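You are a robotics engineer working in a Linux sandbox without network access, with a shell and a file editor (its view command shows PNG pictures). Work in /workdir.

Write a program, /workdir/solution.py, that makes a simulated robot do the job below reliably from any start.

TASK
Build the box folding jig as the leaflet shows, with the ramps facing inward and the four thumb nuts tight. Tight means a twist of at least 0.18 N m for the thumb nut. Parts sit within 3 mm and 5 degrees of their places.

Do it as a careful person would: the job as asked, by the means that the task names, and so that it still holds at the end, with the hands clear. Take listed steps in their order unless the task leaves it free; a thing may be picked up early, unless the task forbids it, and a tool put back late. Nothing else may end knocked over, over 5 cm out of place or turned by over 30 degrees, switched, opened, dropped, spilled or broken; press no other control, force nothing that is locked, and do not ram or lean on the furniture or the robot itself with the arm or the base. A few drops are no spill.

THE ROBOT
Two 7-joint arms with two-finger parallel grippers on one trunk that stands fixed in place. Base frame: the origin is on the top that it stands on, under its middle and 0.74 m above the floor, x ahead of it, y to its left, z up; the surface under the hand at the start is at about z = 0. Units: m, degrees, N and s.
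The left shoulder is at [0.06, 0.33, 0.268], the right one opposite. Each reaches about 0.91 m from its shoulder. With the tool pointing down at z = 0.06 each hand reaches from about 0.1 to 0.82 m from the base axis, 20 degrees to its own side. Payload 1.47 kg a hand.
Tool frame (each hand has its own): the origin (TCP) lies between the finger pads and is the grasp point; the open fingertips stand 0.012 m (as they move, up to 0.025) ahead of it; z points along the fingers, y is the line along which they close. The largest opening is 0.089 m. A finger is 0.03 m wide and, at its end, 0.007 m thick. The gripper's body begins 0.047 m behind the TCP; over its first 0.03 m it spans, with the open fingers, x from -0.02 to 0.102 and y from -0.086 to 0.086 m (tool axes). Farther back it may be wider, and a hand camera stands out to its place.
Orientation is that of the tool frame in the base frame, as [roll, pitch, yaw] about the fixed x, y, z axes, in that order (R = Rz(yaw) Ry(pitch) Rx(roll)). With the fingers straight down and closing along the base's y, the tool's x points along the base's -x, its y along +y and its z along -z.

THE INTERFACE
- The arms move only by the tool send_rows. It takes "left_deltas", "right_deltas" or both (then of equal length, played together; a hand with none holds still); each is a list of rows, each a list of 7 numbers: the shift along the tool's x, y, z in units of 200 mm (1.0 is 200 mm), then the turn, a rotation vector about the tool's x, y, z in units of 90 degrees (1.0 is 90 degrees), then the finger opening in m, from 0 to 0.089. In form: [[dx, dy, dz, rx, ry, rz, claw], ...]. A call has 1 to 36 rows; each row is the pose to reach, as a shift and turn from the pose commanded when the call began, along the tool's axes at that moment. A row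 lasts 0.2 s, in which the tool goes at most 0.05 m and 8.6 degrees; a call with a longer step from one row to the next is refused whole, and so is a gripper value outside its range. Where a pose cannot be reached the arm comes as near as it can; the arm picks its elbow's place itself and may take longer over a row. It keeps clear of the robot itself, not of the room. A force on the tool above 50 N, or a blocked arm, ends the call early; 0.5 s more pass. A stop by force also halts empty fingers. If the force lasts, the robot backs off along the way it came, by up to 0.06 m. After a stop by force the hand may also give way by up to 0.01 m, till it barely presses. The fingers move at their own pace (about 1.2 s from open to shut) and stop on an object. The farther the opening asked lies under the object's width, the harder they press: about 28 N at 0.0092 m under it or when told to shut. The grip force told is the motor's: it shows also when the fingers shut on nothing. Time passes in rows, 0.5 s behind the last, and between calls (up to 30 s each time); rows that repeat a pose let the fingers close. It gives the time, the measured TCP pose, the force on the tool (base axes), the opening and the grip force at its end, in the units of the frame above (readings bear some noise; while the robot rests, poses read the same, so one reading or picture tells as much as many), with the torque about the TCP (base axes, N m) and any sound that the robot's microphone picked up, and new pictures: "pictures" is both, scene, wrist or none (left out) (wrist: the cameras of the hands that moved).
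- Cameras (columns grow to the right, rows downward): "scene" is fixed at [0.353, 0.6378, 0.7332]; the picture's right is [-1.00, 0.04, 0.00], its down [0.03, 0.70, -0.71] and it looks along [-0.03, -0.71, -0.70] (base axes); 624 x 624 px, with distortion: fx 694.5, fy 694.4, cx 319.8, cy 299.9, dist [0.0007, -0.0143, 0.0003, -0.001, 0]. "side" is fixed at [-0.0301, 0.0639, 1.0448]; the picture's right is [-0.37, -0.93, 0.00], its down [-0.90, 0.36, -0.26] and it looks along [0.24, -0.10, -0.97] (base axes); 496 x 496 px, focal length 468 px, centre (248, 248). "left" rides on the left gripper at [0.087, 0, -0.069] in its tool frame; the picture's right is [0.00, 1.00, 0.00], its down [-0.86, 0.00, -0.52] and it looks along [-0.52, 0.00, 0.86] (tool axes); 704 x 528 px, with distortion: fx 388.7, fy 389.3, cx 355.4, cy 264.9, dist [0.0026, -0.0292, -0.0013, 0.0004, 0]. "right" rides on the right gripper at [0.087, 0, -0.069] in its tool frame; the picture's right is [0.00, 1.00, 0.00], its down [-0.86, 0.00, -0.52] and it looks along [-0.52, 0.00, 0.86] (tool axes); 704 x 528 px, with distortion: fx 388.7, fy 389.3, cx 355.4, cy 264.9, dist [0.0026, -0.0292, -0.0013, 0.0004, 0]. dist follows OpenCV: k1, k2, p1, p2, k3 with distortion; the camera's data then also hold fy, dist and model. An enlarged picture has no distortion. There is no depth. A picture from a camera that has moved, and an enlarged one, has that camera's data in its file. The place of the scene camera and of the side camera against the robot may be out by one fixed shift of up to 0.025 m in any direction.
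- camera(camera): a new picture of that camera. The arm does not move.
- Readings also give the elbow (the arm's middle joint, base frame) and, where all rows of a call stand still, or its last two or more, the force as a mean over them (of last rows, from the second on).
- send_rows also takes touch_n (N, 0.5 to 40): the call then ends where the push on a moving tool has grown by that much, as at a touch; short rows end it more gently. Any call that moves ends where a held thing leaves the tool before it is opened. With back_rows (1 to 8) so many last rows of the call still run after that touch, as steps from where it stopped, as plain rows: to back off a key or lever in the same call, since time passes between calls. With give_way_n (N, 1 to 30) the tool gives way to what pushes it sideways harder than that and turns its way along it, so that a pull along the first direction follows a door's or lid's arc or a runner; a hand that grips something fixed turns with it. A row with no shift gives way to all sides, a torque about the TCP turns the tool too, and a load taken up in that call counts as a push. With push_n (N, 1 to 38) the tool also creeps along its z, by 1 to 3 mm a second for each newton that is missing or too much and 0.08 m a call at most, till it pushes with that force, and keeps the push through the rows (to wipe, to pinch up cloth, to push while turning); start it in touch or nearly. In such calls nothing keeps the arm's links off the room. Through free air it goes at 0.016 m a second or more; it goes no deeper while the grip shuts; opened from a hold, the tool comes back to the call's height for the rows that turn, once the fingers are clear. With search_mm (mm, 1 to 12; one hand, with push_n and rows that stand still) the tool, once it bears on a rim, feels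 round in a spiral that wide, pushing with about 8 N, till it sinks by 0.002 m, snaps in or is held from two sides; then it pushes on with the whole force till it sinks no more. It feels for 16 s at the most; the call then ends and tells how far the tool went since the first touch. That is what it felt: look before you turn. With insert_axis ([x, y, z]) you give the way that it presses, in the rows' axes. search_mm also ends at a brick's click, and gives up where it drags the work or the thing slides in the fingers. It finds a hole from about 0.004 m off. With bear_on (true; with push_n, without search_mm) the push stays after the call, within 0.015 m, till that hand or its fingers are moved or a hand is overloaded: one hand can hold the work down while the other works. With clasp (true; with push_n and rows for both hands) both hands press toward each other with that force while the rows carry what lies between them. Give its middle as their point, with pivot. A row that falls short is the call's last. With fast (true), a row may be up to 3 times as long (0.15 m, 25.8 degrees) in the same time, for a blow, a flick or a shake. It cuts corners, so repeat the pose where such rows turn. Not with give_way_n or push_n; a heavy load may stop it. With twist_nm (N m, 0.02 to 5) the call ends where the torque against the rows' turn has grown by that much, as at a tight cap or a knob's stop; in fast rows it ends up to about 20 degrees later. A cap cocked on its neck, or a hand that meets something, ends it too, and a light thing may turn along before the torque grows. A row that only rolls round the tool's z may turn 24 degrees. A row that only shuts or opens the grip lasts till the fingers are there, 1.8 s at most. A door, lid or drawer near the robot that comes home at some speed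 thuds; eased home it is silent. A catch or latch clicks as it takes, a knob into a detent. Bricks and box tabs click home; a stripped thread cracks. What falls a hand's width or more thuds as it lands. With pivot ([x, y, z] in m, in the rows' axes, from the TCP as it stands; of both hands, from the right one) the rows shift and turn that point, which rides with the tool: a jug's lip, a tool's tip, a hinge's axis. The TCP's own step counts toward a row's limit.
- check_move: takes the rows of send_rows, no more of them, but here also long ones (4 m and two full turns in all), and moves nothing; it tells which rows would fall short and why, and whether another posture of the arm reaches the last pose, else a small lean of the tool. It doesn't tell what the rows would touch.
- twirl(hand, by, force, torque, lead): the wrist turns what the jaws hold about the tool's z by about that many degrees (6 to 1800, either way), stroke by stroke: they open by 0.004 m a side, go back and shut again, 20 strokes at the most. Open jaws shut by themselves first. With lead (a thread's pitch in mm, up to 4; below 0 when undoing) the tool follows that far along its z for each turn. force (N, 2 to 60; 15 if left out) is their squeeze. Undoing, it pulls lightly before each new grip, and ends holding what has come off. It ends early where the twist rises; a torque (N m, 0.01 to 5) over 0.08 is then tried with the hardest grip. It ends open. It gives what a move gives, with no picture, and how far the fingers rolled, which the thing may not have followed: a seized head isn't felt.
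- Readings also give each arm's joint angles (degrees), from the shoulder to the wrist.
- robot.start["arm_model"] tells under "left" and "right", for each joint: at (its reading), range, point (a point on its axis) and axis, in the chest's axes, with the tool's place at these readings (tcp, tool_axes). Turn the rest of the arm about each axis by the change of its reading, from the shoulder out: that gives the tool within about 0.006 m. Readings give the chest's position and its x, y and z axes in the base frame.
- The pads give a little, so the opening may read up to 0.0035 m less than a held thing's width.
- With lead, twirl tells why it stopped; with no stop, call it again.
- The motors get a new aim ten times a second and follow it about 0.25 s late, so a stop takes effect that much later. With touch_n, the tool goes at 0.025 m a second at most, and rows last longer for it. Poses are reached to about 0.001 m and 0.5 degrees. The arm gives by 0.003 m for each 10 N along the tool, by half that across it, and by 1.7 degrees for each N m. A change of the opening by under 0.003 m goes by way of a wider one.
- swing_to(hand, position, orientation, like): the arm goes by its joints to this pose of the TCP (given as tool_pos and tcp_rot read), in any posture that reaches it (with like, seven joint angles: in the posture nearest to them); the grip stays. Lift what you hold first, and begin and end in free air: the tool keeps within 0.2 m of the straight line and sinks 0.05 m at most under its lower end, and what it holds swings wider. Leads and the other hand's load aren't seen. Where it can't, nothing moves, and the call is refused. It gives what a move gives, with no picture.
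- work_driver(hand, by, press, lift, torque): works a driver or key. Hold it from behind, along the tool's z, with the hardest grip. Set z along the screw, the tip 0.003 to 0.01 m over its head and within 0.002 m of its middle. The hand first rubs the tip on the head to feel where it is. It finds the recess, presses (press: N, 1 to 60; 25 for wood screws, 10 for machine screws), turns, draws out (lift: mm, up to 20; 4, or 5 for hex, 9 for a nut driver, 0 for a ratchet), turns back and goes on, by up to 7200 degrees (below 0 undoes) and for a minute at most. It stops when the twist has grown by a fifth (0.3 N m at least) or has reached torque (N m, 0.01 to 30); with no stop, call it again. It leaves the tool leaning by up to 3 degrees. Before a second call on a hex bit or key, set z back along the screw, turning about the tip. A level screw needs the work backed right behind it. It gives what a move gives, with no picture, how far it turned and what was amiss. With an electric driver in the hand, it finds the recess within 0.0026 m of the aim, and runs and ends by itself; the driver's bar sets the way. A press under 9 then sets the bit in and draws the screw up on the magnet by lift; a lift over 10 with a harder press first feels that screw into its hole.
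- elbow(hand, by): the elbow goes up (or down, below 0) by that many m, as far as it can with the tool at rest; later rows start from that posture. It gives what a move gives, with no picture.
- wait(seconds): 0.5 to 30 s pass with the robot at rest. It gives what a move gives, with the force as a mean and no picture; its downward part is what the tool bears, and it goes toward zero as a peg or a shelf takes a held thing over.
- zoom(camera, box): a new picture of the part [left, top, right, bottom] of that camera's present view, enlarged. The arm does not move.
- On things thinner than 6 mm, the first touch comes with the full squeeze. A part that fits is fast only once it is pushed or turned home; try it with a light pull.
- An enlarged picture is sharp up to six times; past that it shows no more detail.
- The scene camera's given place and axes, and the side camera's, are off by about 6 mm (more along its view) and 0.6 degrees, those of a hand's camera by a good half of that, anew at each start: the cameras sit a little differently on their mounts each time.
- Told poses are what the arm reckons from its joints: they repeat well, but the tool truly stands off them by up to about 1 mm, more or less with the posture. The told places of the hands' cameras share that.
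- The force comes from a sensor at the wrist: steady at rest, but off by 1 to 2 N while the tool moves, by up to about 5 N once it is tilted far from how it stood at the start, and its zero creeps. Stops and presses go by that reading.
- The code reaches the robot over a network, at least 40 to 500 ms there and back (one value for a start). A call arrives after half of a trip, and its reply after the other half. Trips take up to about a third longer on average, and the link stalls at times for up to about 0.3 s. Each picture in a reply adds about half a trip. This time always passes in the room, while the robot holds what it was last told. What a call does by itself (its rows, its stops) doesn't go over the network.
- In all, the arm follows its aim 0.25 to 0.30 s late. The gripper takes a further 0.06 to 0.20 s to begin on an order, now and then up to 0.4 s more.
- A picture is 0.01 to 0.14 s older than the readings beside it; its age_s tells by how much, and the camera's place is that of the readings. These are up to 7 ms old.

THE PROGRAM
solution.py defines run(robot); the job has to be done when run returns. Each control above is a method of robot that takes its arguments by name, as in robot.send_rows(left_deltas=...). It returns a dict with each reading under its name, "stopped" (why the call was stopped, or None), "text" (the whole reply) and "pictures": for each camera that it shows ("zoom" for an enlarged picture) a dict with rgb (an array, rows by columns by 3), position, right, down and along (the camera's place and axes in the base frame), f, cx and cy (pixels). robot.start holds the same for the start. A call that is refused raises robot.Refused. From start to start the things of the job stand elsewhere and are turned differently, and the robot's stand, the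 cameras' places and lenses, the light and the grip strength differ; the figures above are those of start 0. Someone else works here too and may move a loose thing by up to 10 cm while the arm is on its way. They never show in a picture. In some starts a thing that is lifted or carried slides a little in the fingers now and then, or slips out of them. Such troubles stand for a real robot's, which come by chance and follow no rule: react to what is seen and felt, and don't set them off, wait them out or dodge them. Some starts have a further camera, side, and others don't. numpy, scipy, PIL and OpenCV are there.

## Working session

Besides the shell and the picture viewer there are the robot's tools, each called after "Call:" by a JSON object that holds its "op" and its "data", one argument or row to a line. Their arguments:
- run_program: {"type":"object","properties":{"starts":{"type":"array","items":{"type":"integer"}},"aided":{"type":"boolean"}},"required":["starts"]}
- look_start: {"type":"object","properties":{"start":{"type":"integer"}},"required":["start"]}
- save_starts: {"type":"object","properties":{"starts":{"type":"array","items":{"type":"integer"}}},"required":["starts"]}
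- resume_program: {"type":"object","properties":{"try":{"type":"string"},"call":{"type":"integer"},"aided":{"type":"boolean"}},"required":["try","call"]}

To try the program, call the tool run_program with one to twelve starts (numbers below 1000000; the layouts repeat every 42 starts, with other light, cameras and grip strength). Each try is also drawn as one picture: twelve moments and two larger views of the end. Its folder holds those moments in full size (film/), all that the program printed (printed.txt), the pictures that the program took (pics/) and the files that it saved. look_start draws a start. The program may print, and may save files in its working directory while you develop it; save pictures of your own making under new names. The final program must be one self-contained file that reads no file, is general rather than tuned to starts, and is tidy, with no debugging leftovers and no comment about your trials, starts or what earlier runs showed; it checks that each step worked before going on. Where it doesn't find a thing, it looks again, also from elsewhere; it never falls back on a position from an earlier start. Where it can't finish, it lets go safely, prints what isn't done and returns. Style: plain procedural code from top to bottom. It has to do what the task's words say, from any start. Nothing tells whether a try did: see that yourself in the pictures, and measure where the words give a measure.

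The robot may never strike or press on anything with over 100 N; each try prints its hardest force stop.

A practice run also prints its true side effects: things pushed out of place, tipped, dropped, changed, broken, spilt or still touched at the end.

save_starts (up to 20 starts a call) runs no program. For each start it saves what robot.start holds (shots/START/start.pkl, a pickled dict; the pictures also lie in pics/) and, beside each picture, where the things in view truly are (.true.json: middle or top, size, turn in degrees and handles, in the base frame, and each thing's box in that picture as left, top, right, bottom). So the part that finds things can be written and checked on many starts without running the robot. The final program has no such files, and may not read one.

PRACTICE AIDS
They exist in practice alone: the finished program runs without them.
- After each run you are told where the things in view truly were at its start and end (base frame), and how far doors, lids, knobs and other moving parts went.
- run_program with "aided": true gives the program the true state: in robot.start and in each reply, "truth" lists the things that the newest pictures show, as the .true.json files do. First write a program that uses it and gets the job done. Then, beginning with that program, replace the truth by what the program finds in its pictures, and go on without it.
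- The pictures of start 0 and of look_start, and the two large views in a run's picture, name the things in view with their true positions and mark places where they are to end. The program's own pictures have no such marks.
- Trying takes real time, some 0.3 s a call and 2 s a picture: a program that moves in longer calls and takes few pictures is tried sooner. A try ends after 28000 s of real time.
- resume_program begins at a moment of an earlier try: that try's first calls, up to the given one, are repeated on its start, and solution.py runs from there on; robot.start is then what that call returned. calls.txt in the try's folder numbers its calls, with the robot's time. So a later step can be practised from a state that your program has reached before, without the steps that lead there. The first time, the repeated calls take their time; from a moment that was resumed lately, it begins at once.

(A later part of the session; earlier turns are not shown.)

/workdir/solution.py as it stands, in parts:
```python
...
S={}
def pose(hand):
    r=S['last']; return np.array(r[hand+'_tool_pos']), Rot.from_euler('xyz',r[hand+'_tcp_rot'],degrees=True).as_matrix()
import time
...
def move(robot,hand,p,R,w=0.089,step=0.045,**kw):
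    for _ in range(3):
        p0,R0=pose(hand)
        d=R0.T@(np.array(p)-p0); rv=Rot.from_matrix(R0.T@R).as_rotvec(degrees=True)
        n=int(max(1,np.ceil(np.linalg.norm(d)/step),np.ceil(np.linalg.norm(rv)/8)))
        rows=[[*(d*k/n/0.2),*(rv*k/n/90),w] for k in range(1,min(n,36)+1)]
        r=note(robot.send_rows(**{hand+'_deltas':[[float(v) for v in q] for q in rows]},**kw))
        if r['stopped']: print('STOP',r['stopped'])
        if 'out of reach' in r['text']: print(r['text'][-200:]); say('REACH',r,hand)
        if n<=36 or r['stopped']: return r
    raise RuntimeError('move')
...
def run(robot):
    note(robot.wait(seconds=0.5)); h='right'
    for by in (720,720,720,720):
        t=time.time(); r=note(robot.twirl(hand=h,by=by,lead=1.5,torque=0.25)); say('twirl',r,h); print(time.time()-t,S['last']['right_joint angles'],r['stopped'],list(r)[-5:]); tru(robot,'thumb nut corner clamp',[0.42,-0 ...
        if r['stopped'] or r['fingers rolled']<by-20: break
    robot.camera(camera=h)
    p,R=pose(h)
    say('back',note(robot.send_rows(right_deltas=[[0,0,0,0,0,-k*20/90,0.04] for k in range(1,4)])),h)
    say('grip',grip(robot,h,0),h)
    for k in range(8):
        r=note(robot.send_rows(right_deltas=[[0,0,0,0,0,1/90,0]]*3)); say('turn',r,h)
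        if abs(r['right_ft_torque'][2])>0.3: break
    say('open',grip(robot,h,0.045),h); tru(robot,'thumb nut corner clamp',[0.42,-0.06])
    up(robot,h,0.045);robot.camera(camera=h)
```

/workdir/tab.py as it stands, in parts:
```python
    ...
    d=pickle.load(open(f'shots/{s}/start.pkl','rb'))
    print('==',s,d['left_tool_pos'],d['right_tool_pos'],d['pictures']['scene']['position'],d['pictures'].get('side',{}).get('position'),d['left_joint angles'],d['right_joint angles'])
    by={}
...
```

View /workdir/pics/m.png

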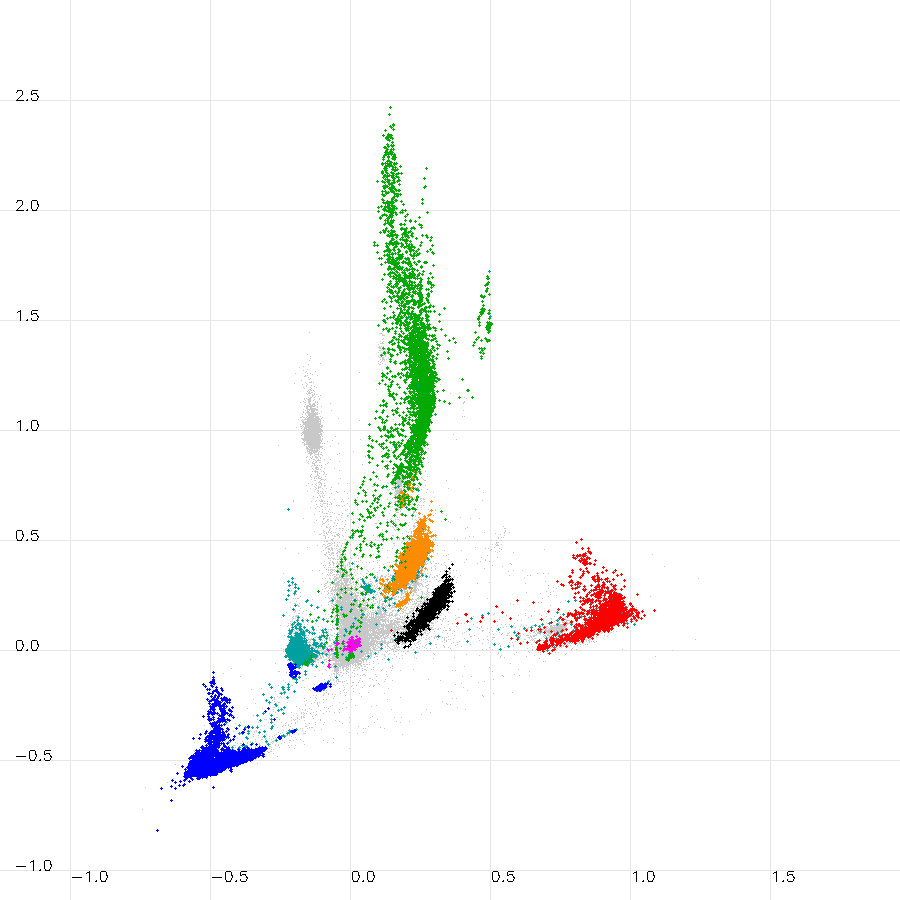

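View /workdir/pics/m2.png

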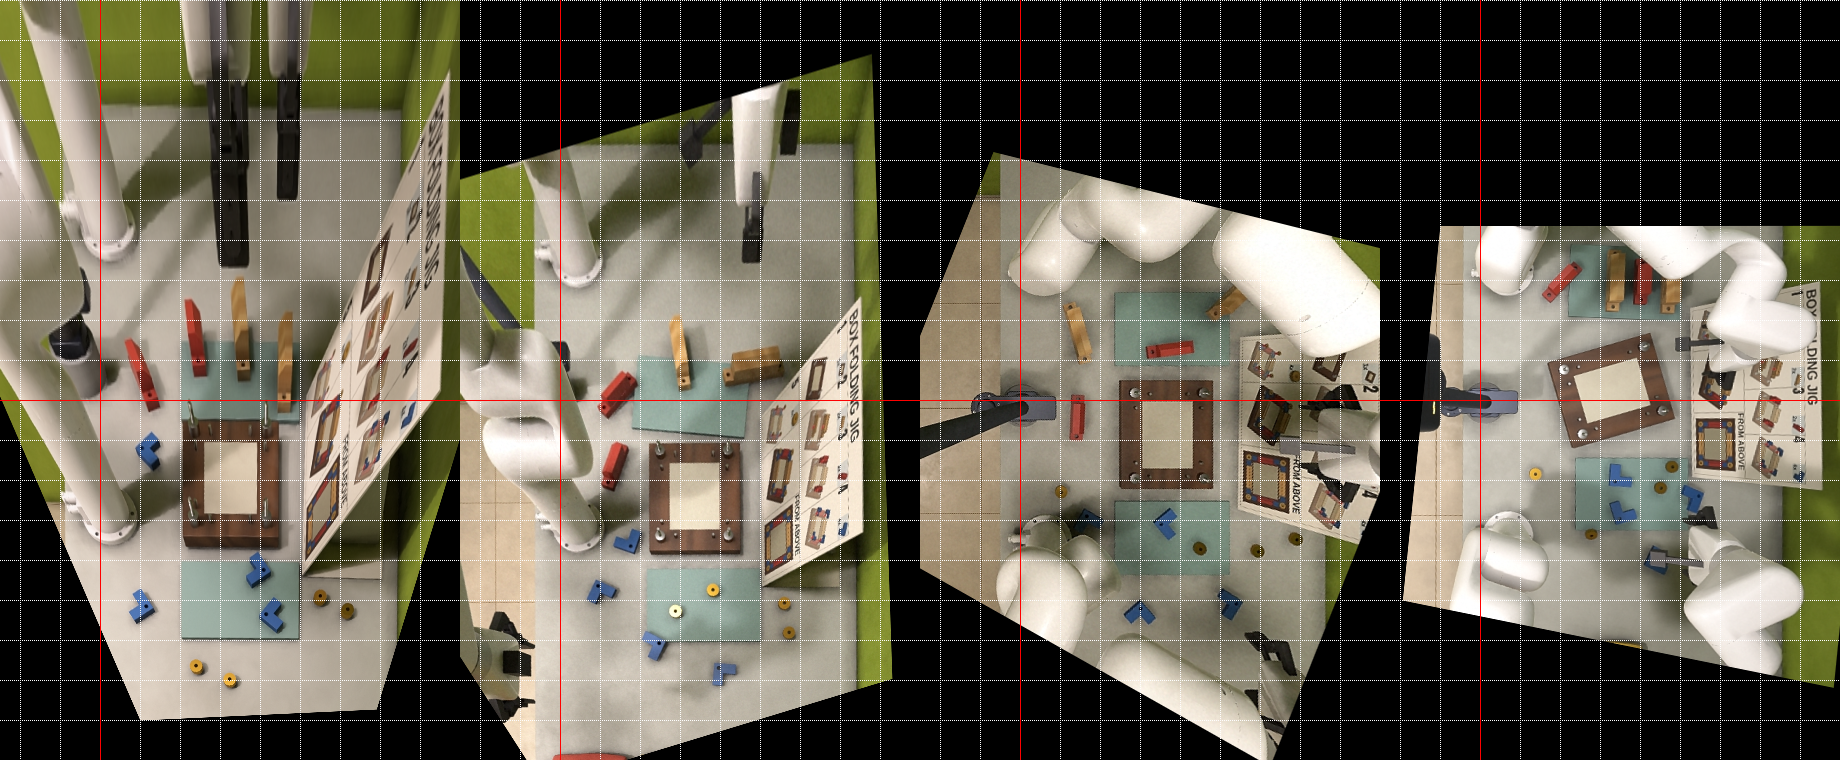

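```bash
cd /workdir; mkdir -p src; cat > src/1_shapes.py <<'E'
"""Builds the box folding jig: long fences, short fences, corner clamps, thumb nuts.

Lengths are in millimetres and angles in degrees. A pose is a 4 x 4 matrix.
"""
from itertools import product
from types import SimpleNamespace

import cv2
import numpy as np
from scipy.optimize import least_squares
from scipy.spatial import ConvexHull
from scipy.spatial.transform import Rotation

HANDS = ("left", "right")
OTHER = {"left": "right", "right": "left"}
PARTS = {"long fence": 2, "short fence": 2, "clamp": 4, "nut": 4}
CORNERS = ((1, 1), (-1, 1), (-1, -1), (1, -1))

DECK = 28.0
PIN_TOP = 42.0
CLAMP_SEAT = 44.0
NUT_SEAT = 56.0
STUD_TOP = 72.0
THREAD_PITCH = 1.25
NUT_TORQUE = 0.26

CAMERA_IN_TOOL = np.array([87.0, 0.0, -69.0])
CAMERA_LEAN = 31.0
PARK_POSTURE = np.array([-40.0, -35.0, 0.0, 125.0, 0.0, 90.0, 0.0])
MOST_CALLS = 1500


class GiveUp(Exception):
    """The job cannot be finished."""


# ---------------------------------------------------------------- poses

def frame(shift=(0, 0, 0), turn=(0, 0, 0)):
    pose = np.eye(4)
    pose[:3, :3] = cv2.Rodrigues(np.radians(np.asarray(turn, float)))[0]
    pose[:3, 3] = shift
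    return pose


def spin(angle):
    return frame(turn=(0, 0, angle))


def raised(pose, height):
    return frame((0, 0, height)) @ pose


def inverse(pose):
    return np.linalg.inv(pose)


def apply(pose, points):
    return np.asarray(points, float) @ pose[:3, :3].T + pose[:3, 3]


def difference(start, end):
    """Shift and turn that lead from one pose to another, in the axes of the first."""
    step = inverse(start) @ end
    return np.r_[step[:3, 3], Rotation.from_matrix(step[:3, :3]).as_rotvec(degrees=True)]


def apart(start, end):
    step = difference(start, end)
    return np.linalg.norm(step[:3]), np.linalg.norm(step[3:])


def tilt_of(pose):
    return np.degrees(np.arccos(np.clip(pose[2, 2], -1, 1)))


def yaw_of(pose):
    return np.degrees(np.arctan2(pose[1, 0], pose[0, 0]))


def unit(vectors):
    return vectors / (np.linalg.norm(vectors, axis=-1, keepdims=True) + 1e-12)


POINT_DOWN = frame(turn=(180, 0, 0))


# ---------------------------------------------------------------- shapes

def solid(corners):
    """A convex body as its corners and its bounding planes."""
    corners = np.array(corners, float)
    return corners, np.unique(ConvexHull(corners).equations.round(6) + 0.0, axis=0)


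def block(x_span, y_span, z_span):
    return solid(list(product(x_span, y_span, z_span)))


def drum(x, y, radius, z_span, sides=12):
    return solid([(x + radius * np.cos(a), y + radius * np.sin(a), z)
                  for a in np.arange(sides) * 2 * np.pi / sides for z in z_span])


def placed(solids, pose):
    return [(apply(pose, corners), planes @ inverse(pose)) for corners, planes in solids]


def edge(*corners, step=2.5):
    """Points along a chain of straight edges, each followed by its direction."""
    rows = []
    for start, end in zip(np.array(corners[:-1], float), np.array(corners[1:], float)):
        count = max(2, int(np.linalg.norm(end - start) / step) - 1)
        rows += [np.r_[start + (end - start) * (k + 1) / (count + 1), unit(end - start)]
                 for k in range(count)]
    return np.array(rows)


def outline(corners, z, step=2.5):
    return edge(*[(x, y, z) for x, y in [*corners, corners[0]]], step=step)


def ring(x, y, z, radius, count):
    a = np.arange(count) * 2 * np.pi / count
    return np.c_[x + radius * np.cos(a), y + radius * np.sin(a), np.full(count, z),
                 -np.sin(a), np.cos(a), np.zeros(count)]


def shape(solids, edges, posts=(), roughness=0.12):
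    """Posts are upright cylinders (x, y, radius, foot, top) whose outline depends on the view."""
    corners = np.vstack([body[0] for body in solids])
    middle = (corners.min(0) + corners.max(0)) / 2
    return SimpleNamespace(solids=solids, edges=np.vstack(edges), posts=posts, corners=corners,
                           middle=middle, roughness=roughness)


def fence_shape(half, height):
    """Origin under the middle of the foot; the ramp faces -y."""
    body = half - 19
    profile = [(15, 16), (15, height), (-1, height), (-15, height - 15), (-15, 16)]
    edges = [outline([(half * sx, 15 * sy) for sx, sy in CORNERS], 0, 3.5)]
    edges += [edge((-body, y, z), (body, y, z), step=3.5) for y, z in profile[1:4]]
    for end in (-1, 1):
        edges.append(edge(*[(end * body, y, z) for y, z in profile + profile[:1]]))
        edges.append(edge((end * body, -15, 16), (end * half, -15, 16),
                          (end * half, 15, 16), (end * body, 15, 16)))
        edges += [edge((end * half, y, 0), (end * half, y, 16)) for y in (-15, 15)]
        edges.append(ring(end * (half - 10), 0, 16, 4.75, 16))
    return shape([block((-half, half), (-15, 15), (0, 16)),
                  solid([(x, y, z) for x in (-body, body)
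                         for y, z in profile[1:4] + [(-15, 0), (15, 0)]])], edges)


def clamp_shape():
    """Origin under the hole; the arms run along -x and -y."""
    plan = [(12, 12), (-42, 12), (-42, -12), (-12, -12), (-12, -42), (12, -42)]
    edges = [outline(plan, 0), outline(plan, 12), ring(0, 0, 12, 4.85, 20)]
    edges += [edge((x, y, 0), (x, y, 12)) for x, y in plan]
    return shape([block((-42, 12), (-12, 12), (0, 12)), block((-12, 12), (-42, 12), (0, 12))], edges)


def nut_shape():
    edges = [ring(0, 0, 0, 14.65, 79), ring(0, 0, 14, 14.65, 79), ring(0, 0, 14, 4.15, 28)]
    return shape([drum(0, 0, 14.65, (0, 14), 36)], edges, [(0, 0, 14.9, 0, 14)], roughness=0.4)


def base_shape():
    """Origin on the table under the middle; x runs along the long fences."""
    solids = [block((-130, 130), (-110, 110), (0, DECK - 0.7))]
    edges = [outline([(130 * sx, 110 * sy) for sx, sy in CORNERS], DECK - 0.7, 6),
             outline([(80 * sx, 60 * sy) for sx, sy in CORNERS], DECK + 1.2, 3)]
    posts = []
    for sx, sy in CORNERS:
        for x, y in ((65 * sx, 78 * sy), (98 * sx, 45 * sy)):
            solids.append(drum(x, y, 4, (DECK, PIN_TOP), 6))
            edges.append(ring(x, y, PIN_TOP, 2.8, 8))
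        x, y = 101 * sx, 81 * sy
        solids += [drum(x, y, 12, (DECK, CLAMP_SEAT)), drum(x, y, 3.9, (CLAMP_SEAT, STUD_TOP), 8)]
        edges += [ring(x, y, CLAMP_SEAT, 11.9, 16), ring(x, y, STUD_TOP, 3, 10)]
        posts.append((x, y, 3.95, CLAMP_SEAT + 4, STUD_TOP - 2))
    return shape(solids, edges, posts, roughness=0.2)


SHAPES = {"long fence": fence_shape(75, 52), "short fence": fence_shape(55, 44),
          "clamp": clamp_shape(), "nut": nut_shape(), "base": base_shape()}

SEATS = {
    "long fence": [frame((0, 78, DECK)), frame((0, -78, DECK), (0, 0, 180))],
    "short fence": [frame((98, 0, DECK), (0, 0, -90)), frame((-98, 0, DECK), (0, 0, 90))],
    "clamp": [frame((101 * sx, 81 * sy, CLAMP_SEAT), (0, 0, 90 * k))
              for k, (sx, sy) in enumerate(CORNERS)],
    "nut": [frame((101 * sx, 81 * sy, NUT_SEAT)) for sx, sy in CORNERS],
}

TRUNK = [block((-70, 82), (-34, 34), (45, 95)), drum(15, 0, 52, (0, 60)),
         solid([(x + dx, dy, z) for x, z in ((20, 60), (-110, 760))
                for dx, dy in product((-22, 22), repeat=2)])]
TRUNK += [drum(60, y, radius, (0, top)) for y in (-330, 330) for radius, top in ((66, 14), (46, 200))]


def fingertip_lead(opening):
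    """How far the fingertips stand ahead of the TCP; the fingers swing on 55 mm links."""
    return np.sqrt(55 ** 2 - (opening / 2 - 9) ** 2) - 30


FINGER_PROFILE = ((0, 7), (6, 7), (12, 11), (21, 11), (30, 12), (38, 16), (47, 24), (56, 34), (70, 42))


def finger_points(opening):
    """Points on both fingers and their links, in the tool frame."""
    return np.array([(x, side * (opening / 2 + share * thick), fingertip_lead(opening) - back)
                     for side in (-1, 1) for back, thick in FINGER_PROFILE
                     for share in (0, 1) for x in (-15, -5, 5, 15)])


HAND_BALLS = np.array([(0, y, -66, 21) for y in (-48, -24, 0, 24, 48)]
                      + [(0, y, z, 39) for y in (-16, 16) for z in (-100, -125)]
                      + [(0, 0, z, 44) for z in (-155, -185, -215, -245, -270)]
                      + [(89, 0, -76, 24), (68, 0, -98, 20), (46, 0, -115, 20)], float)
E
cat > src/2_motion.py <<'E'


# ---------------------------------------------------------------- the arms and their room

def read_arm(start, hand):
    model = start["arm_model"][hand]
    chest = 1000 * np.array(start["chest position"])
    tool = frame(1000 * np.array(model["tcp"]) + chest)
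    tool[:3, :3] = Rotation.from_matrix(np.array(model["tool_axes"]).T).as_matrix()
    axes = unit(np.array(model["axis"], float))
    limits = np.array(model["range"], float)
    return SimpleNamespace(at=np.array(model["at"]), low=limits[:, 0] + 3, high=limits[:, 1] - 3,
                           points=1000 * np.array(model["point"]) + chest, axes=axes, tool=tool,
                           skews=np.array([np.cross(np.eye(3), axis) for axis in axes]))


def arm_at(arm, postures):
    """Tool poses, joint points and joint axes for a batch of postures."""
    angles = np.radians(np.atleast_2d(postures) - arm.at)[..., None, None]
    turns = np.eye(3) + np.sin(angles) * arm.skews + (1 - np.cos(angles)) * (arm.skews @ arm.skews)
    links = np.tile(np.eye(4), (len(angles), 7, 1, 1))
    links[..., :3, :3] = turns
    links[..., :3, 3] = arm.points - np.einsum("njab,jb->nja", turns, arm.points)
    for joint in range(1, 7):
        links[:, joint] = links[:, joint - 1] @ links[:, joint]
    points = np.einsum("njab,jb->nja", links[..., :3, :3], arm.points) + links[..., :3, 3]
    return links[:, 6] @ arm.tool, points, np.einsum("njab,jb->nja", links[..., :3, :3], arm.axes)


def solve_arm(arm, targets, seeds, rounds=14, free_wrist=0):
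    """Postures near the seeds that put the tool at the targets, and which of them do."""
    targets, postures = np.array(targets), np.array(seeds, float)
    for turn in range(rounds):
        tools, points, axes = arm_at(arm, postures)
        twist = Rotation.from_matrix(targets[:, :3, :3] @ tools[:, :3, :3].transpose(0, 2, 1))
        error = np.c_[targets[:, :3, 3] - tools[:, :3, 3], 250 * twist.as_rotvec()]
        levers = np.concatenate([np.cross(axes, tools[:, None, :3, 3] - points), 250 * axes], axis=2)
        damping = (25 + 0.02 * (error ** 2).sum(1))[:, None, None] * np.eye(6)
        for _ in range(2):
            pull = np.linalg.solve(levers.transpose(0, 2, 1) @ levers + damping, error[..., None])
            step = np.degrees(levers @ pull)[..., 0]
            levers[((postures <= arm.low) & (step < 0)) | ((postures >= arm.high) & (step > 0))] = 0
        postures += step * np.minimum(1, 25 / (np.abs(step).max(1, keepdims=True) + 1e-9))
        if turn < free_wrist:
            rest = np.degrees((twist.as_rotvec() * axes[:, 6]).sum(1))
            postures[:, 6] = (postures[:, 6] + 0.6 * rest + 180) % 360 - 180
        postures = np.clip(postures, arm.low, arm.high)
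    return postures, np.linalg.norm(error, axis=1) < 1


def arm_balls(arm, postures):
    """Centres and radii of balls that cover the arm: 8 up to the elbow, 6 of the forearm, the hand."""
    tools, points, axes = arm_at(arm, postures)
    shoulder, upper, elbow, wrist = (points[:, joint] for joint in (1, 2, 3, 4))
    forearm = axes[:, 4] * np.sign(((elbow - wrist) * axes[:, 4]).sum(1, keepdims=True))
    centres = [shoulder - [0, 0, drop] for drop in (200, 130, 65, 0)]
    centres += [shoulder + share * (upper - shoulder) for share in (0.25, 0.5, 0.75)] + [elbow]
    centres += [wrist + back * forearm for back in (290, 230, 170, 115, 60, 0)]
    hand = np.einsum("nab,kb->nka", tools[:, :3, :3], HAND_BALLS[:, :3]) + tools[:, None, :3, 3]
    radii = np.r_[48, 48, 58, 72, 62, 55, 58, 72, 58, 48, 48, 48, 55, 62, HAND_BALLS[:, 3]]
    return np.concatenate([np.stack(centres, axis=1), hand], axis=1), radii


def gap_to(solids, points, radii=0.0):
    """Least distance from the solids for each batch of points or balls, counted up to 40 mm."""
    radii = np.broadcast_to(radii, points.shape[1:2])
    low, high = points.min(1) - radii.max() - 40, points.max(1) + radii.max() + 40
    gaps = np.full(len(points), 40.0)
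    for corners, planes in solids:
        near = ((low < corners.max(0)) & (high > corners.min(0))).all(1)
        if near.any():
            distance = (points[near] @ planes[:, :3].T + planes[:, 3]).max(2) - radii
            gaps[near] = np.minimum(gaps[near], distance.min(1))
    return gaps


def spread(poses, points):
    poses = np.asarray(poses)
    return np.einsum("nab,kb->nka", poses[:, :3, :3], points) + poses[:, None, :3, 3]


def pose_of(job, part):
    if part.hand:
        return tool_pose(job, part.hand) @ part.pose
    return part.pose if part.seat is None else job.base @ part.pose


def obstacles(job, without=None):
    solids = TRUNK + job.walls + job.leaflet + job.boards
    if job.base is not None:
        solids = solids + placed(SHAPES["base"].solids, job.base)
    for part in job.parts:
        if part is not without:
            solids = solids + placed(SHAPES[part.kind].solids, pose_of(job, part))
    return solids


def held_by(job, hand):
    return next((part for part in job.parts if part.hand == hand), None)


def ball_gap(first, first_radii, second, second_radii):
    distance = np.linalg.norm(first[:, :, None] - second[:, None], axis=3)
    return (distance - first_radii[:, None] - second_radii).min((1, 2))


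def arm_gap(job, hand, postures, solids, other_posture):
    """Room between the arm (without its fingers) and the solids, itself and the other arm."""
    centres, radii = arm_balls(job.arms[hand], postures)
    gaps = [gap_to(solids, centres[:, 6:], radii[6:]), (centres[:, 4:, 2] - radii[4:]).min(1),
            ball_gap(centres[:, 12:], radii[12:], centres[:, :6], radii[:6]) + 12]
    if other_posture is not None:
        other, _ = arm_balls(job.arms[OTHER[hand]], other_posture)
        gaps.append(ball_gap(centres[:, 4:], radii[4:], other, radii))
    return np.min(gaps, axis=0)


def strain(arm, postures):
    """How awkward postures are: near the joints' limits, twisted, or stretched out."""
    room = np.minimum(postures - arm.low, arm.high - postures)
    return ((np.clip(1 - room / 18, 0, 1) ** 2).sum(1) * 2 + np.abs(postures[:, [2, 4]]).sum(1) / 70
            + np.clip((55 - postures[:, 3]) / 12, 0, None))


def reach_options(job, hand, entries, ends, solids, other_posture=PARK_POSTURE):
    """For each pair of poses: cost and entry posture of the best way to go straight between them."""
    arm, count = job.arms[hand], len(entries)
    if not count:
        return np.zeros(0), np.zeros((0, 7))
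    entries, ends = np.array(entries), np.array(ends)
    offset = entries[:, :3, 3] - 200 * entries[:, :3, 2] - arm.points[0]
    bearing = np.degrees(np.arctan2(offset[:, 1], offset[:, 0])) * arm.axes[0, 2]
    styles = np.array([(0, -10, 0, 125, 0, 60, 0), (-45, -10, 50, 135, 10, 55, 0),
                       (45, -10, -50, 135, -10, 55, 0), (-95, 45, 105, 160, -65, 50, 0),
                       (95, 45, -105, 160, 65, 50, 0), (0, 20, 0, 165, 140, 10, 0),
                       (0, 20, 0, 165, -140, 10, 0)], float)
    seeds = np.tile(styles, (count, 1, 1))
    seeds[..., 0] += bearing[:, None]
    first, good = solve_arm(arm, entries.repeat(len(styles), 0), seeds.reshape(-1, 7), 28, 12)
    last, arrives = solve_arm(arm, ends.repeat(len(styles), 0), first, 9)
    good &= arrives & (np.abs(last - first).max(1) < 50)
    costs = np.full(len(good), np.inf)
    if good.any():
        gap = np.minimum(arm_gap(job, hand, first[good], solids, other_posture),
                         arm_gap(job, hand, last[good], solids, other_posture))
        cost = (np.maximum(strain(arm, first[good]), strain(arm, last[good]))
                + np.abs(first[good] - posture_of(job, hand)).max(1) / 150
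                + 4 * np.clip(1 - gap / 30, 0, 1) ** 2)
        costs[good] = np.where(gap > 4, cost, np.inf)
    for refused_hand, posture in job.refused:
        if refused_hand == hand:
            costs[np.abs(first - posture).max(1) < 12] += 30
    best = costs.reshape(count, -1).argmin(1) + np.arange(count) * len(styles)
    return costs[best], first[best]


# ---------------------------------------------------------------- moving

def call(job, name, **arguments):
    job.calls += 1
    if job.calls == MOST_CALLS:
        raise GiveUp("too many attempts were needed")
    reply = getattr(job.robot, name)(**arguments)
    if "left_tool_pos" in reply:
        job.reading = reply
    return reply


def tool_pose(job, hand):
    pose = frame(1000 * np.array(job.reading[hand + "_tool_pos"]))
    pose[:3, :3] = Rotation.from_euler("xyz", job.reading[hand + "_tcp_rot"], degrees=True).as_matrix()
    return pose


def posture_of(job, hand):
    return np.array(job.reading[hand + "_joint angles"], float)


def opening_of(job, hand):
    return 1000 * job.reading[hand + "_width"]


def send(job, hand, steps, **options):
    """Plays shifts and turns from the present aim and keeps track of the new aim."""
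    rows = [[*(np.asarray(step) / [200, 200, 200, 90, 90, 90]).tolist(), float(job.claw[hand]) / 1000]
            for step in steps]
    reply = call(job, "send_rows", **{hand + "_deltas": rows}, **options)
    job.aim[hand] = job.aim[hand] @ frame(steps[-1][:3], steps[-1][3:])
    shift, turn = apart(job.aim[hand], tool_pose(job, hand))
    arrived = not reply["stopped"] and shift < 3 and turn < 2
    if not arrived or "push_n" in options:
        job.aim[hand] = tool_pose(job, hand)
    return arrived


def glide(job, hand, target, stride=25.0, **options):
    """Moves the tool straight to a pose and tells whether it got there."""
    whole = difference(job.aim[hand], target)
    count = np.ceil(max(np.linalg.norm(whole[:3]) / stride, np.linalg.norm(whole[3:]) / 7))
    count = int(np.clip(count, 1, 35))
    return send(job, hand, [whole * min(1, (k + 1) / count) for k in range(count + 1)], **options)


def set_claw(job, hand, opening):
    job.claw[hand] = np.clip(opening, 0, 89)
    send(job, hand, np.zeros((2, 6)))


def between(start, end):
    count = int(np.abs(end - start).max() / 3) + 2
    return np.linspace(start, end, count)


def swing_gap(job, hand, postures, solids, other_posture):
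    """Room around the whole arm, its fingers and its load, at each posture."""
    points = finger_points(opening_of(job, hand))[::3]
    load = held_by(job, hand)
    if load:
        points = np.vstack([points, apply(load.pose, SHAPES[load.kind].edges[::4, :3])])
    points = spread(arm_at(job.arms[hand], postures)[0], points)
    return np.min([gap_to(solids, points), points[..., 2].min(1),
                   arm_gap(job, hand, postures, solids, other_posture)], axis=0)


def routes(job, hand, goal, other_posture):
    """Yields chains of postures that lead clear of everything to the goal, plain ones first."""
    arm, start = job.arms[hand], posture_of(job, hand)
    solids = obstacles(job, held_by(job, hand))
    ends = np.array([start, goal])
    margin = min(18, swing_gap(job, hand, ends, solids, other_posture).min() - 1.5)
    tools = arm_at(arm, ends)[0]
    chains = [[]]
    for shift in ((0, 0, 60), (0, 0, 140), (-70, 0, 100), (70, 0, 100), (0, 0, 230)):
        (up, over), _ = solve_arm(arm, frame(shift) @ tools, ends)
        chains += [[up], [over], [up, over]]
    for bearing in ((start[0] + goal[0]) / 2, start[0], goal[0], 0):
        middle = np.r_[bearing, PARK_POSTURE[1:6], (start[6] + goal[6]) / 2]
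        chains += [[middle]] + [[chain[0], middle, chain[1]] for chain in chains[3:16:3]]
    for chain in chains:
        stops = [start, *chain, goal]
        if all(swing_gap(job, hand, between(a, b), solids, other_posture).min() >= margin
               for a, b in zip(stops, stops[1:])):
            yield stops


def legs(arm, start, end, depth=0):
    """Cuts a swing into pieces in which the tool stays near the straight line."""
    path = arm_at(arm, np.linspace(start, end, 9))[0][:, :3, 3]
    bow = np.linalg.norm(path - np.linspace(path[0], path[-1], 9), axis=1).max()
    sag = min(path[0, 2], path[-1, 2]) - path[:, 2].min()
    if depth >= 3 or (bow < 90 and sag < 25 and np.abs(end - start)[:6].max() < 100):
        return [end]
    middle = (start + end) / 2
    return legs(arm, start, middle, depth + 1) + legs(arm, middle, end, depth + 1)


def swing(job, hand, posture, pose=None):
    pose = arm_at(job.arms[hand], posture)[0][0] if pose is None else pose
    try:
        reply = call(job, "swing_to", hand=hand, position=(pose[:3, 3] / 1000).tolist(), like=posture.tolist(),
                     orientation=Rotation.from_matrix(pose[:3, :3]).as_euler("xyz", degrees=True).tolist())
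    except job.robot.Refused:
        return False
    arrived = not reply["stopped"] and apart(pose, tool_pose(job, hand))[0] < 4
    job.aim[hand] = pose if arrived else tool_pose(job, hand)
    return arrived


def has_slipped(job, hand):
    part = held_by(job, hand)
    return part is not None and opening_of(job, hand) < 9


def travel(job, hand, goal, pose=None, clear_other=True):
    """Takes the arm through free air to a posture; the other arm makes way if it has to."""
    other = OTHER[hand]
    if clear_other:
        mine, radii = arm_balls(job.arms[hand], between(posture_of(job, hand), goal))
        theirs, _ = arm_balls(job.arms[other], posture_of(job, other))
        if ball_gap(mine, radii, theirs[:, 5:], radii[5:]).min() < 90:
            park(job, other)
    for skip in range(3):
        found = [stops for _, stops in zip(range(1 + 2 * skip), routes(job, hand, goal, posture_of(job, other)))]
        if not found:
            break
        stops = found[-1]
        way = [leg for a, b in zip(stops, stops[1:]) for leg in legs(job.arms[hand], a, b)]
        if all(swing(job, hand, leg) for leg in way[:-1]) and swing(job, hand, goal, pose):
            return True
        if has_slipped(job, hand) or job.reading["stopped"]:
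            return False
    job.refused.append((hand, goal))
    return False


def park(job, hand):
    now = posture_of(job, hand)
    goal = np.r_[PARK_POSTURE[:6], np.clip(now[6], -150, 150)]
    return np.abs(now - goal).max() < 12 or travel(job, hand, goal, clear_other=False)


def go_and_face(job, hands, point, distance, leans=(8, 20), bearings=range(0, 360, 30)):
    """Points a hand's camera at a point from above and returns that hand, or None."""
    sight = frame(CAMERA_IN_TOOL, (0, -CAMERA_LEAN, 0)) @ frame((0, 0, distance))
    poses = [frame(point, (0, 0, bearing)) @ POINT_DOWN @ frame(turn=(0, -lean, 0)) @ inverse(sight)
             for lean in leans for bearing in bearings]
    choices = []
    for hand in hands:
        costs, postures = reach_options(job, hand, poses, poses, obstacles(job, held_by(job, hand)))
        costs += np.repeat(np.arange(len(leans)), len(bearings))
        choices += [(cost, hand, posture, pose) for cost, posture, pose in zip(costs, postures, poses) if cost < 20]
    for _, hand, posture, pose in sorted(choices, key=lambda choice: choice[0])[:3]:
        if travel(job, hand, posture, pose):
            return hand
    return None


def begin(robot):
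    job = SimpleNamespace(robot=robot, reading=robot.start, calls=0, base=None, parts=[], walls=[],
                          leaflet=[], boards=[], refused=[], casts={})
    job.arms = {hand: read_arm(robot.start, hand) for hand in HANDS}
    job.aim = {hand: tool_pose(job, hand) for hand in HANDS}
    job.claw = {hand: 89.0 for hand in HANDS}
    job.mounts = {hand: np.eye(4) for hand in HANDS}
    return job
E
cat > dev/guard.py <<'E'


# ---- dev only
import time as _time, pickle as _pickle, signal as _signal
_T0=_time.time(); _LIMIT=LIMIT_S
_call=call
def call(job,name,**a):
    if _time.time()-_T0>_LIMIT: raise SystemExit('dev time budget')
    t=_time.time()
    try: r=_call(job,name,**a)
    except job.robot.Refused as e:
        print('#%d REFUSED'%job.calls,name,np.round(a.get('position',0),3),np.round(a.get('like',0)),str(e)[:200]); raise
    hand=a.get('hand') or ('left' if 'left_deltas' in a else 'right')
    if name in('camera','zoom'):
        c=dict(list(r['pictures'].values())[0]); c['rgb']=cv2.imencode('.jpg',c['rgb'],[1,97,cv2.IMWRITE_JPEG_SAMPLING_FACTOR,cv2.IMWRITE_JPEG_SAMPLING_FACTOR_444])[1]
        _pickle.dump(dict(pic=c,args=a,truth=r.get('truth'),job={k:({x:y for x,y in v.items() if x not in('pictures','truth')} if k=='reading' else v) for k,v in vars(job).items() if k!='robot'}),open('v%04d.pkl'%job.calls,'wb'))
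        print('#%d %s %s [%.1f/%d]'%(job.calls,name,a['camera'],_time.time()-t,_time.time()-_T0))
    elif hand+'_tool_pos' in r:
        extra=[l[:150] for l in r['text'].split('\n') if not l.startswith(('time','left_','right_','chest','left j','right j'))]
        off=' off %d'%np.abs(np.array(a['like'])-r[hand+'_joint angles']).max() if 'like' in a else ''
        print('#%d %s %s t=%s'%(job.calls,name,hand,r['time']),np.round(np.array(r[hand+'_tool_pos'])*1000,1).tolist(),r[hand+'_tcp_rot'],'q',np.round(r[hand+'_joint angles']).astype(int).tolist(),off,'F',r[hand+'_ft_force'],'Tz',r[hand+'_ft_torque'][2],'w',r[hand+'_width'],extra or '','[%.1f/%d]'%(_time.time()-t,_time.time()-_T0))
    return r
E
cat > dev/collect.py <<'E'
def run(robot):
    job=begin(robot)
    for hand in HANDS:
        glide(job,hand,raised(job.aim[hand],max(0,340-job.aim[hand][2,3])),45)
    job.walls=[block((680,900),(-1200,1200),(0,1200)),block((-500,900),(660,800),(0,1200))]
    job.leaflet=[block((200,900),(-1200,1200),(0,280))]
    for hand,pts in(('left',[(500,-30),(220,-30),(260,380),(500,330)]),('right',[(500,-300),(260,-280),(480,-600),(170,-580)])):
        for x,y in pts:
            if go_and_face(job,[hand],(x,y,0),470): call(job,'camera',camera=hand)
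            else: print('cannot face',x,y)
    T={t['name']:t for t in robot.start['truth']}
    b=np.array(T['jig base']['centre'])*1000; lf=np.array(T['jig leaflet']['centre'])*1000
    job.leaflet=[solid([(lf[0]+x,lf[1]+y,z) for x,z in((-100,0),(100,0),(70,268),(100,268)) for y in(-215,215)])]
    for hand in('right','left'):
        poses=[frame((b[0],b[1],190),(0,0,a))@POINT_DOWN for a in range(0,360,30)]
        c,q=reach_options(job,hand,poses,poses,obstacles(job))
        for w in(-120,0,120)[::1 if posture_of(job,hand)[6]<0 else -1]:
            k=np.argmin(c+abs(q[:,6]-w)/10)
            if travel(job,hand,q[k],poses[k]): call(job,'camera',camera=hand)
E
cat > mk.sh <<'E'
#!/bin/bash
# mk.sh limit extra...
L=$1; shift
cat src/*.py > solution.py; sed "s/LIMIT_S/$L/" dev/guard.py >> solution.py; for f in "$@"; do cat $f >> solution.py; done
python3 -m py_compile solution.py; grep -n "while " solution.py
E
chmod +x mk.sh; ./mk.sh 400 dev/collect.py
cat > dev/fake.py <<'E'
import sys,pickle,json,glob,time,numpy as np
sys.path.insert(0,'.'); import solution as S
from scipy.spatial.transform import Rotation as R
class Fake:
    class Refused(Exception): pass
    def __init__(s,n):
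        s.start=pickle.load(open(f'shots/{n}/start.pkl','rb')); T={}
        for f in glob.glob(f'shots/{n}/pics/*.true.json'):
            for t in json.load(open(f))['things']: T[t['name'],tuple(t['centre'])]=t
        s.start['truth']=list(T.values()); s.r={k:v for k,v in s.start.items() if k!='pictures'}; s.r['text']='time'; s.arms={h:S.read_arm(s.start,h) for h in S.HANDS}
    def put(s,h,T,q):
        q,ok=S.solve_arm(s.arms[h],[T],[q],30); T=S.arm_at(s.arms[h],q)[0][0]
        s.r=dict(s.r); s.r[h+'_tool_pos']=T[:3,3]/1000; s.r[h+'_tcp_rot']=R.from_matrix(T[:3,:3]).as_euler('xyz',degrees=True).round(1).tolist(); s.r[h+'_joint angles']=q[0]; return s.r
    def T(s,p,o):
        T=S.frame(np.array(p)*1000); T[:3,:3]=R.from_euler('xyz',o,degrees=True).as_matrix(); return T
    def swing_to(s,hand,position,orientation,like): return s.put(hand,s.T(position,orientation),like)
    def send_rows(s,**a):
        h='left' if 'left_deltas' in a else 'right'; r=np.array(a[h+'_deltas'][-1]); s.r[h+'_width']=r[6] or .03
        return s.put(h,s.T(s.r[h+'_tool_pos'],s.r[h+'_tcp_rot'])@S.frame(r[:3]*200,r[3:6]*90),s.r[h+'_joint angles'])
    def camera(s,camera): return {'pictures':{camera:{'rgb':np.zeros((8,8,3),np.uint8)}}}
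if __name__=='__main__': S.run(Fake(int(sys.argv[1])))
E
timeout 100 python3 dev/fake.py 2 | sed 's/F \[.*w [0-9.]*//'; rm -f v0*.pkl
```

```text
#1 send_rows left t=0.0 [459.9, -50.9, 340.0] [180.0, 0.0, 180.0] q [34, 16, 11, 79, -3, 86, -134]    [0.0/0]
#2 send_rows right t=0.0 [396.0, -430.8, 357.6] [-179.9, 0.1, -179.9] q [-56, -29, 29, 119, 14, 87, 149]    [0.0/0]
#3 swing_to left t=0.0 [493.9, -40.6, 367.9] [-180.0, -23.0, -120.0] q [35, 18, -6, 74, 25, 88, -91]  off 0   [0.0/0]
#4 camera left [0.0/0]
#5 swing_to left t=0.0 [220.0, -42.3, 367.9] [180.0, -23.0, -90.0] q [65, -30, -3, 130, 11, 61, -31]  off 0   [0.0/0]
#6 camera left [0.0/0]
#7 swing_to left t=0.0 [270.6, 386.1, 367.9] [180.0, -23.0, 30.0] q [-9, -71, 2, 148, -6, 82, 21]  off 0   [0.0/0]
#8 camera left [0.0/0]
#9 swing_to left t=0.0 [512.3, 330.0, 367.9] [180.0, -23.0, 0.0] q [0, -23, 0, 124, 0, 55, 0]  off 0   [0.0/0]
#10 camera left [0.0/0]
#11 swing_to right t=0.0 [489.4, -306.1, 367.9] [-180.0, -23.0, -150.0] q [3, 10, 6, 80, -10, 111, 158]  off 0   [0.0/0]
#12 camera right [0.0/0]
#13 swing_to right t=0.0 [253.9, -290.6, 367.9] [180.0, -23.0, -120.0] q [18, -39, 6, 127, -10, 110, 141]  off 0   [0.0/0]
#14 camera right [0.0/0]
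#15 swing_to right t=0.0 [467.7, -600.0, 367.9] [-180.0, -23.0, 180.0] q [-32, 24, 6, 62, -14, 115, 151]  off 0   [0.0/0]
#16 camera right [0.0/0]
#17 swing_to right t=0.0 [159.4, -573.9, 367.9] [180.0, -23.0, 150.0] q [-66, -24, 6, 116, -9, 108, 148]  off 0   [0.0/0]
#18 camera right [0.0/0]
#19 swing_to right t=0.0 [348.0, -270.0, 190.0] [180.0, 0.0, -120.0] q [9, -33, 2, 153, 2, 60, 130]  off 0   [0.0/0]
#20 camera right [0.0/0]
#21 swing_to right t=0.0 [348.0, -270.0, 190.0] [180.0, 0.0, 0.0] q [12, -33, 0, 153, 0, 60, 12]  off 0   [0.0/0]
#22 camera right [0.0/0]
#23 swing_to right t=0.0 [348.0, -270.0, 190.0] [-180.0, 0.0, 120.0] q [14, -33, -2, 153, -1, 60, -107]  off 0   [0.0/0]
#24 camera right [0.0/0]
#25 swing_to right t=0.0 [284.7, -518.7, 368.8] [-180.0, -0.0, 67.0] q [-40, -35, 0, 125, 0, 90, -107]  off 0   [0.0/0]
#26 swing_to left t=0.0 [548.4, 20.6, 319.3] [170.0, -5.8, 30.2] q [32, 10, 1, 93, -1, 66, 63]  off 0   [0.0/0]
#27 swing_to left t=0.0 [348.0, -270.0, 190.0] [-180.0, -0.0, 60.0] q [63, 43, 2, 61, -2, 76, 125]  off 0   [0.0/0]
#28 camera left [0.0/0]
#29 swing_to left t=0.0 [348.0, -270.0, 190.0] [180.0, 0.0, -60.0] q [64, 43, 0, 61, 0, 76, 4]  off 0   [0.0/0]
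#30 camera left [0.0/0]
#31 swing_to left t=0.0 [348.0, -270.0, 190.0] [-180.0, 0.0, -180.0] q [66, 43, -2, 61, 2, 76, -116]  off 0   [0.0/0]
#32 camera left [0.0/0]
```

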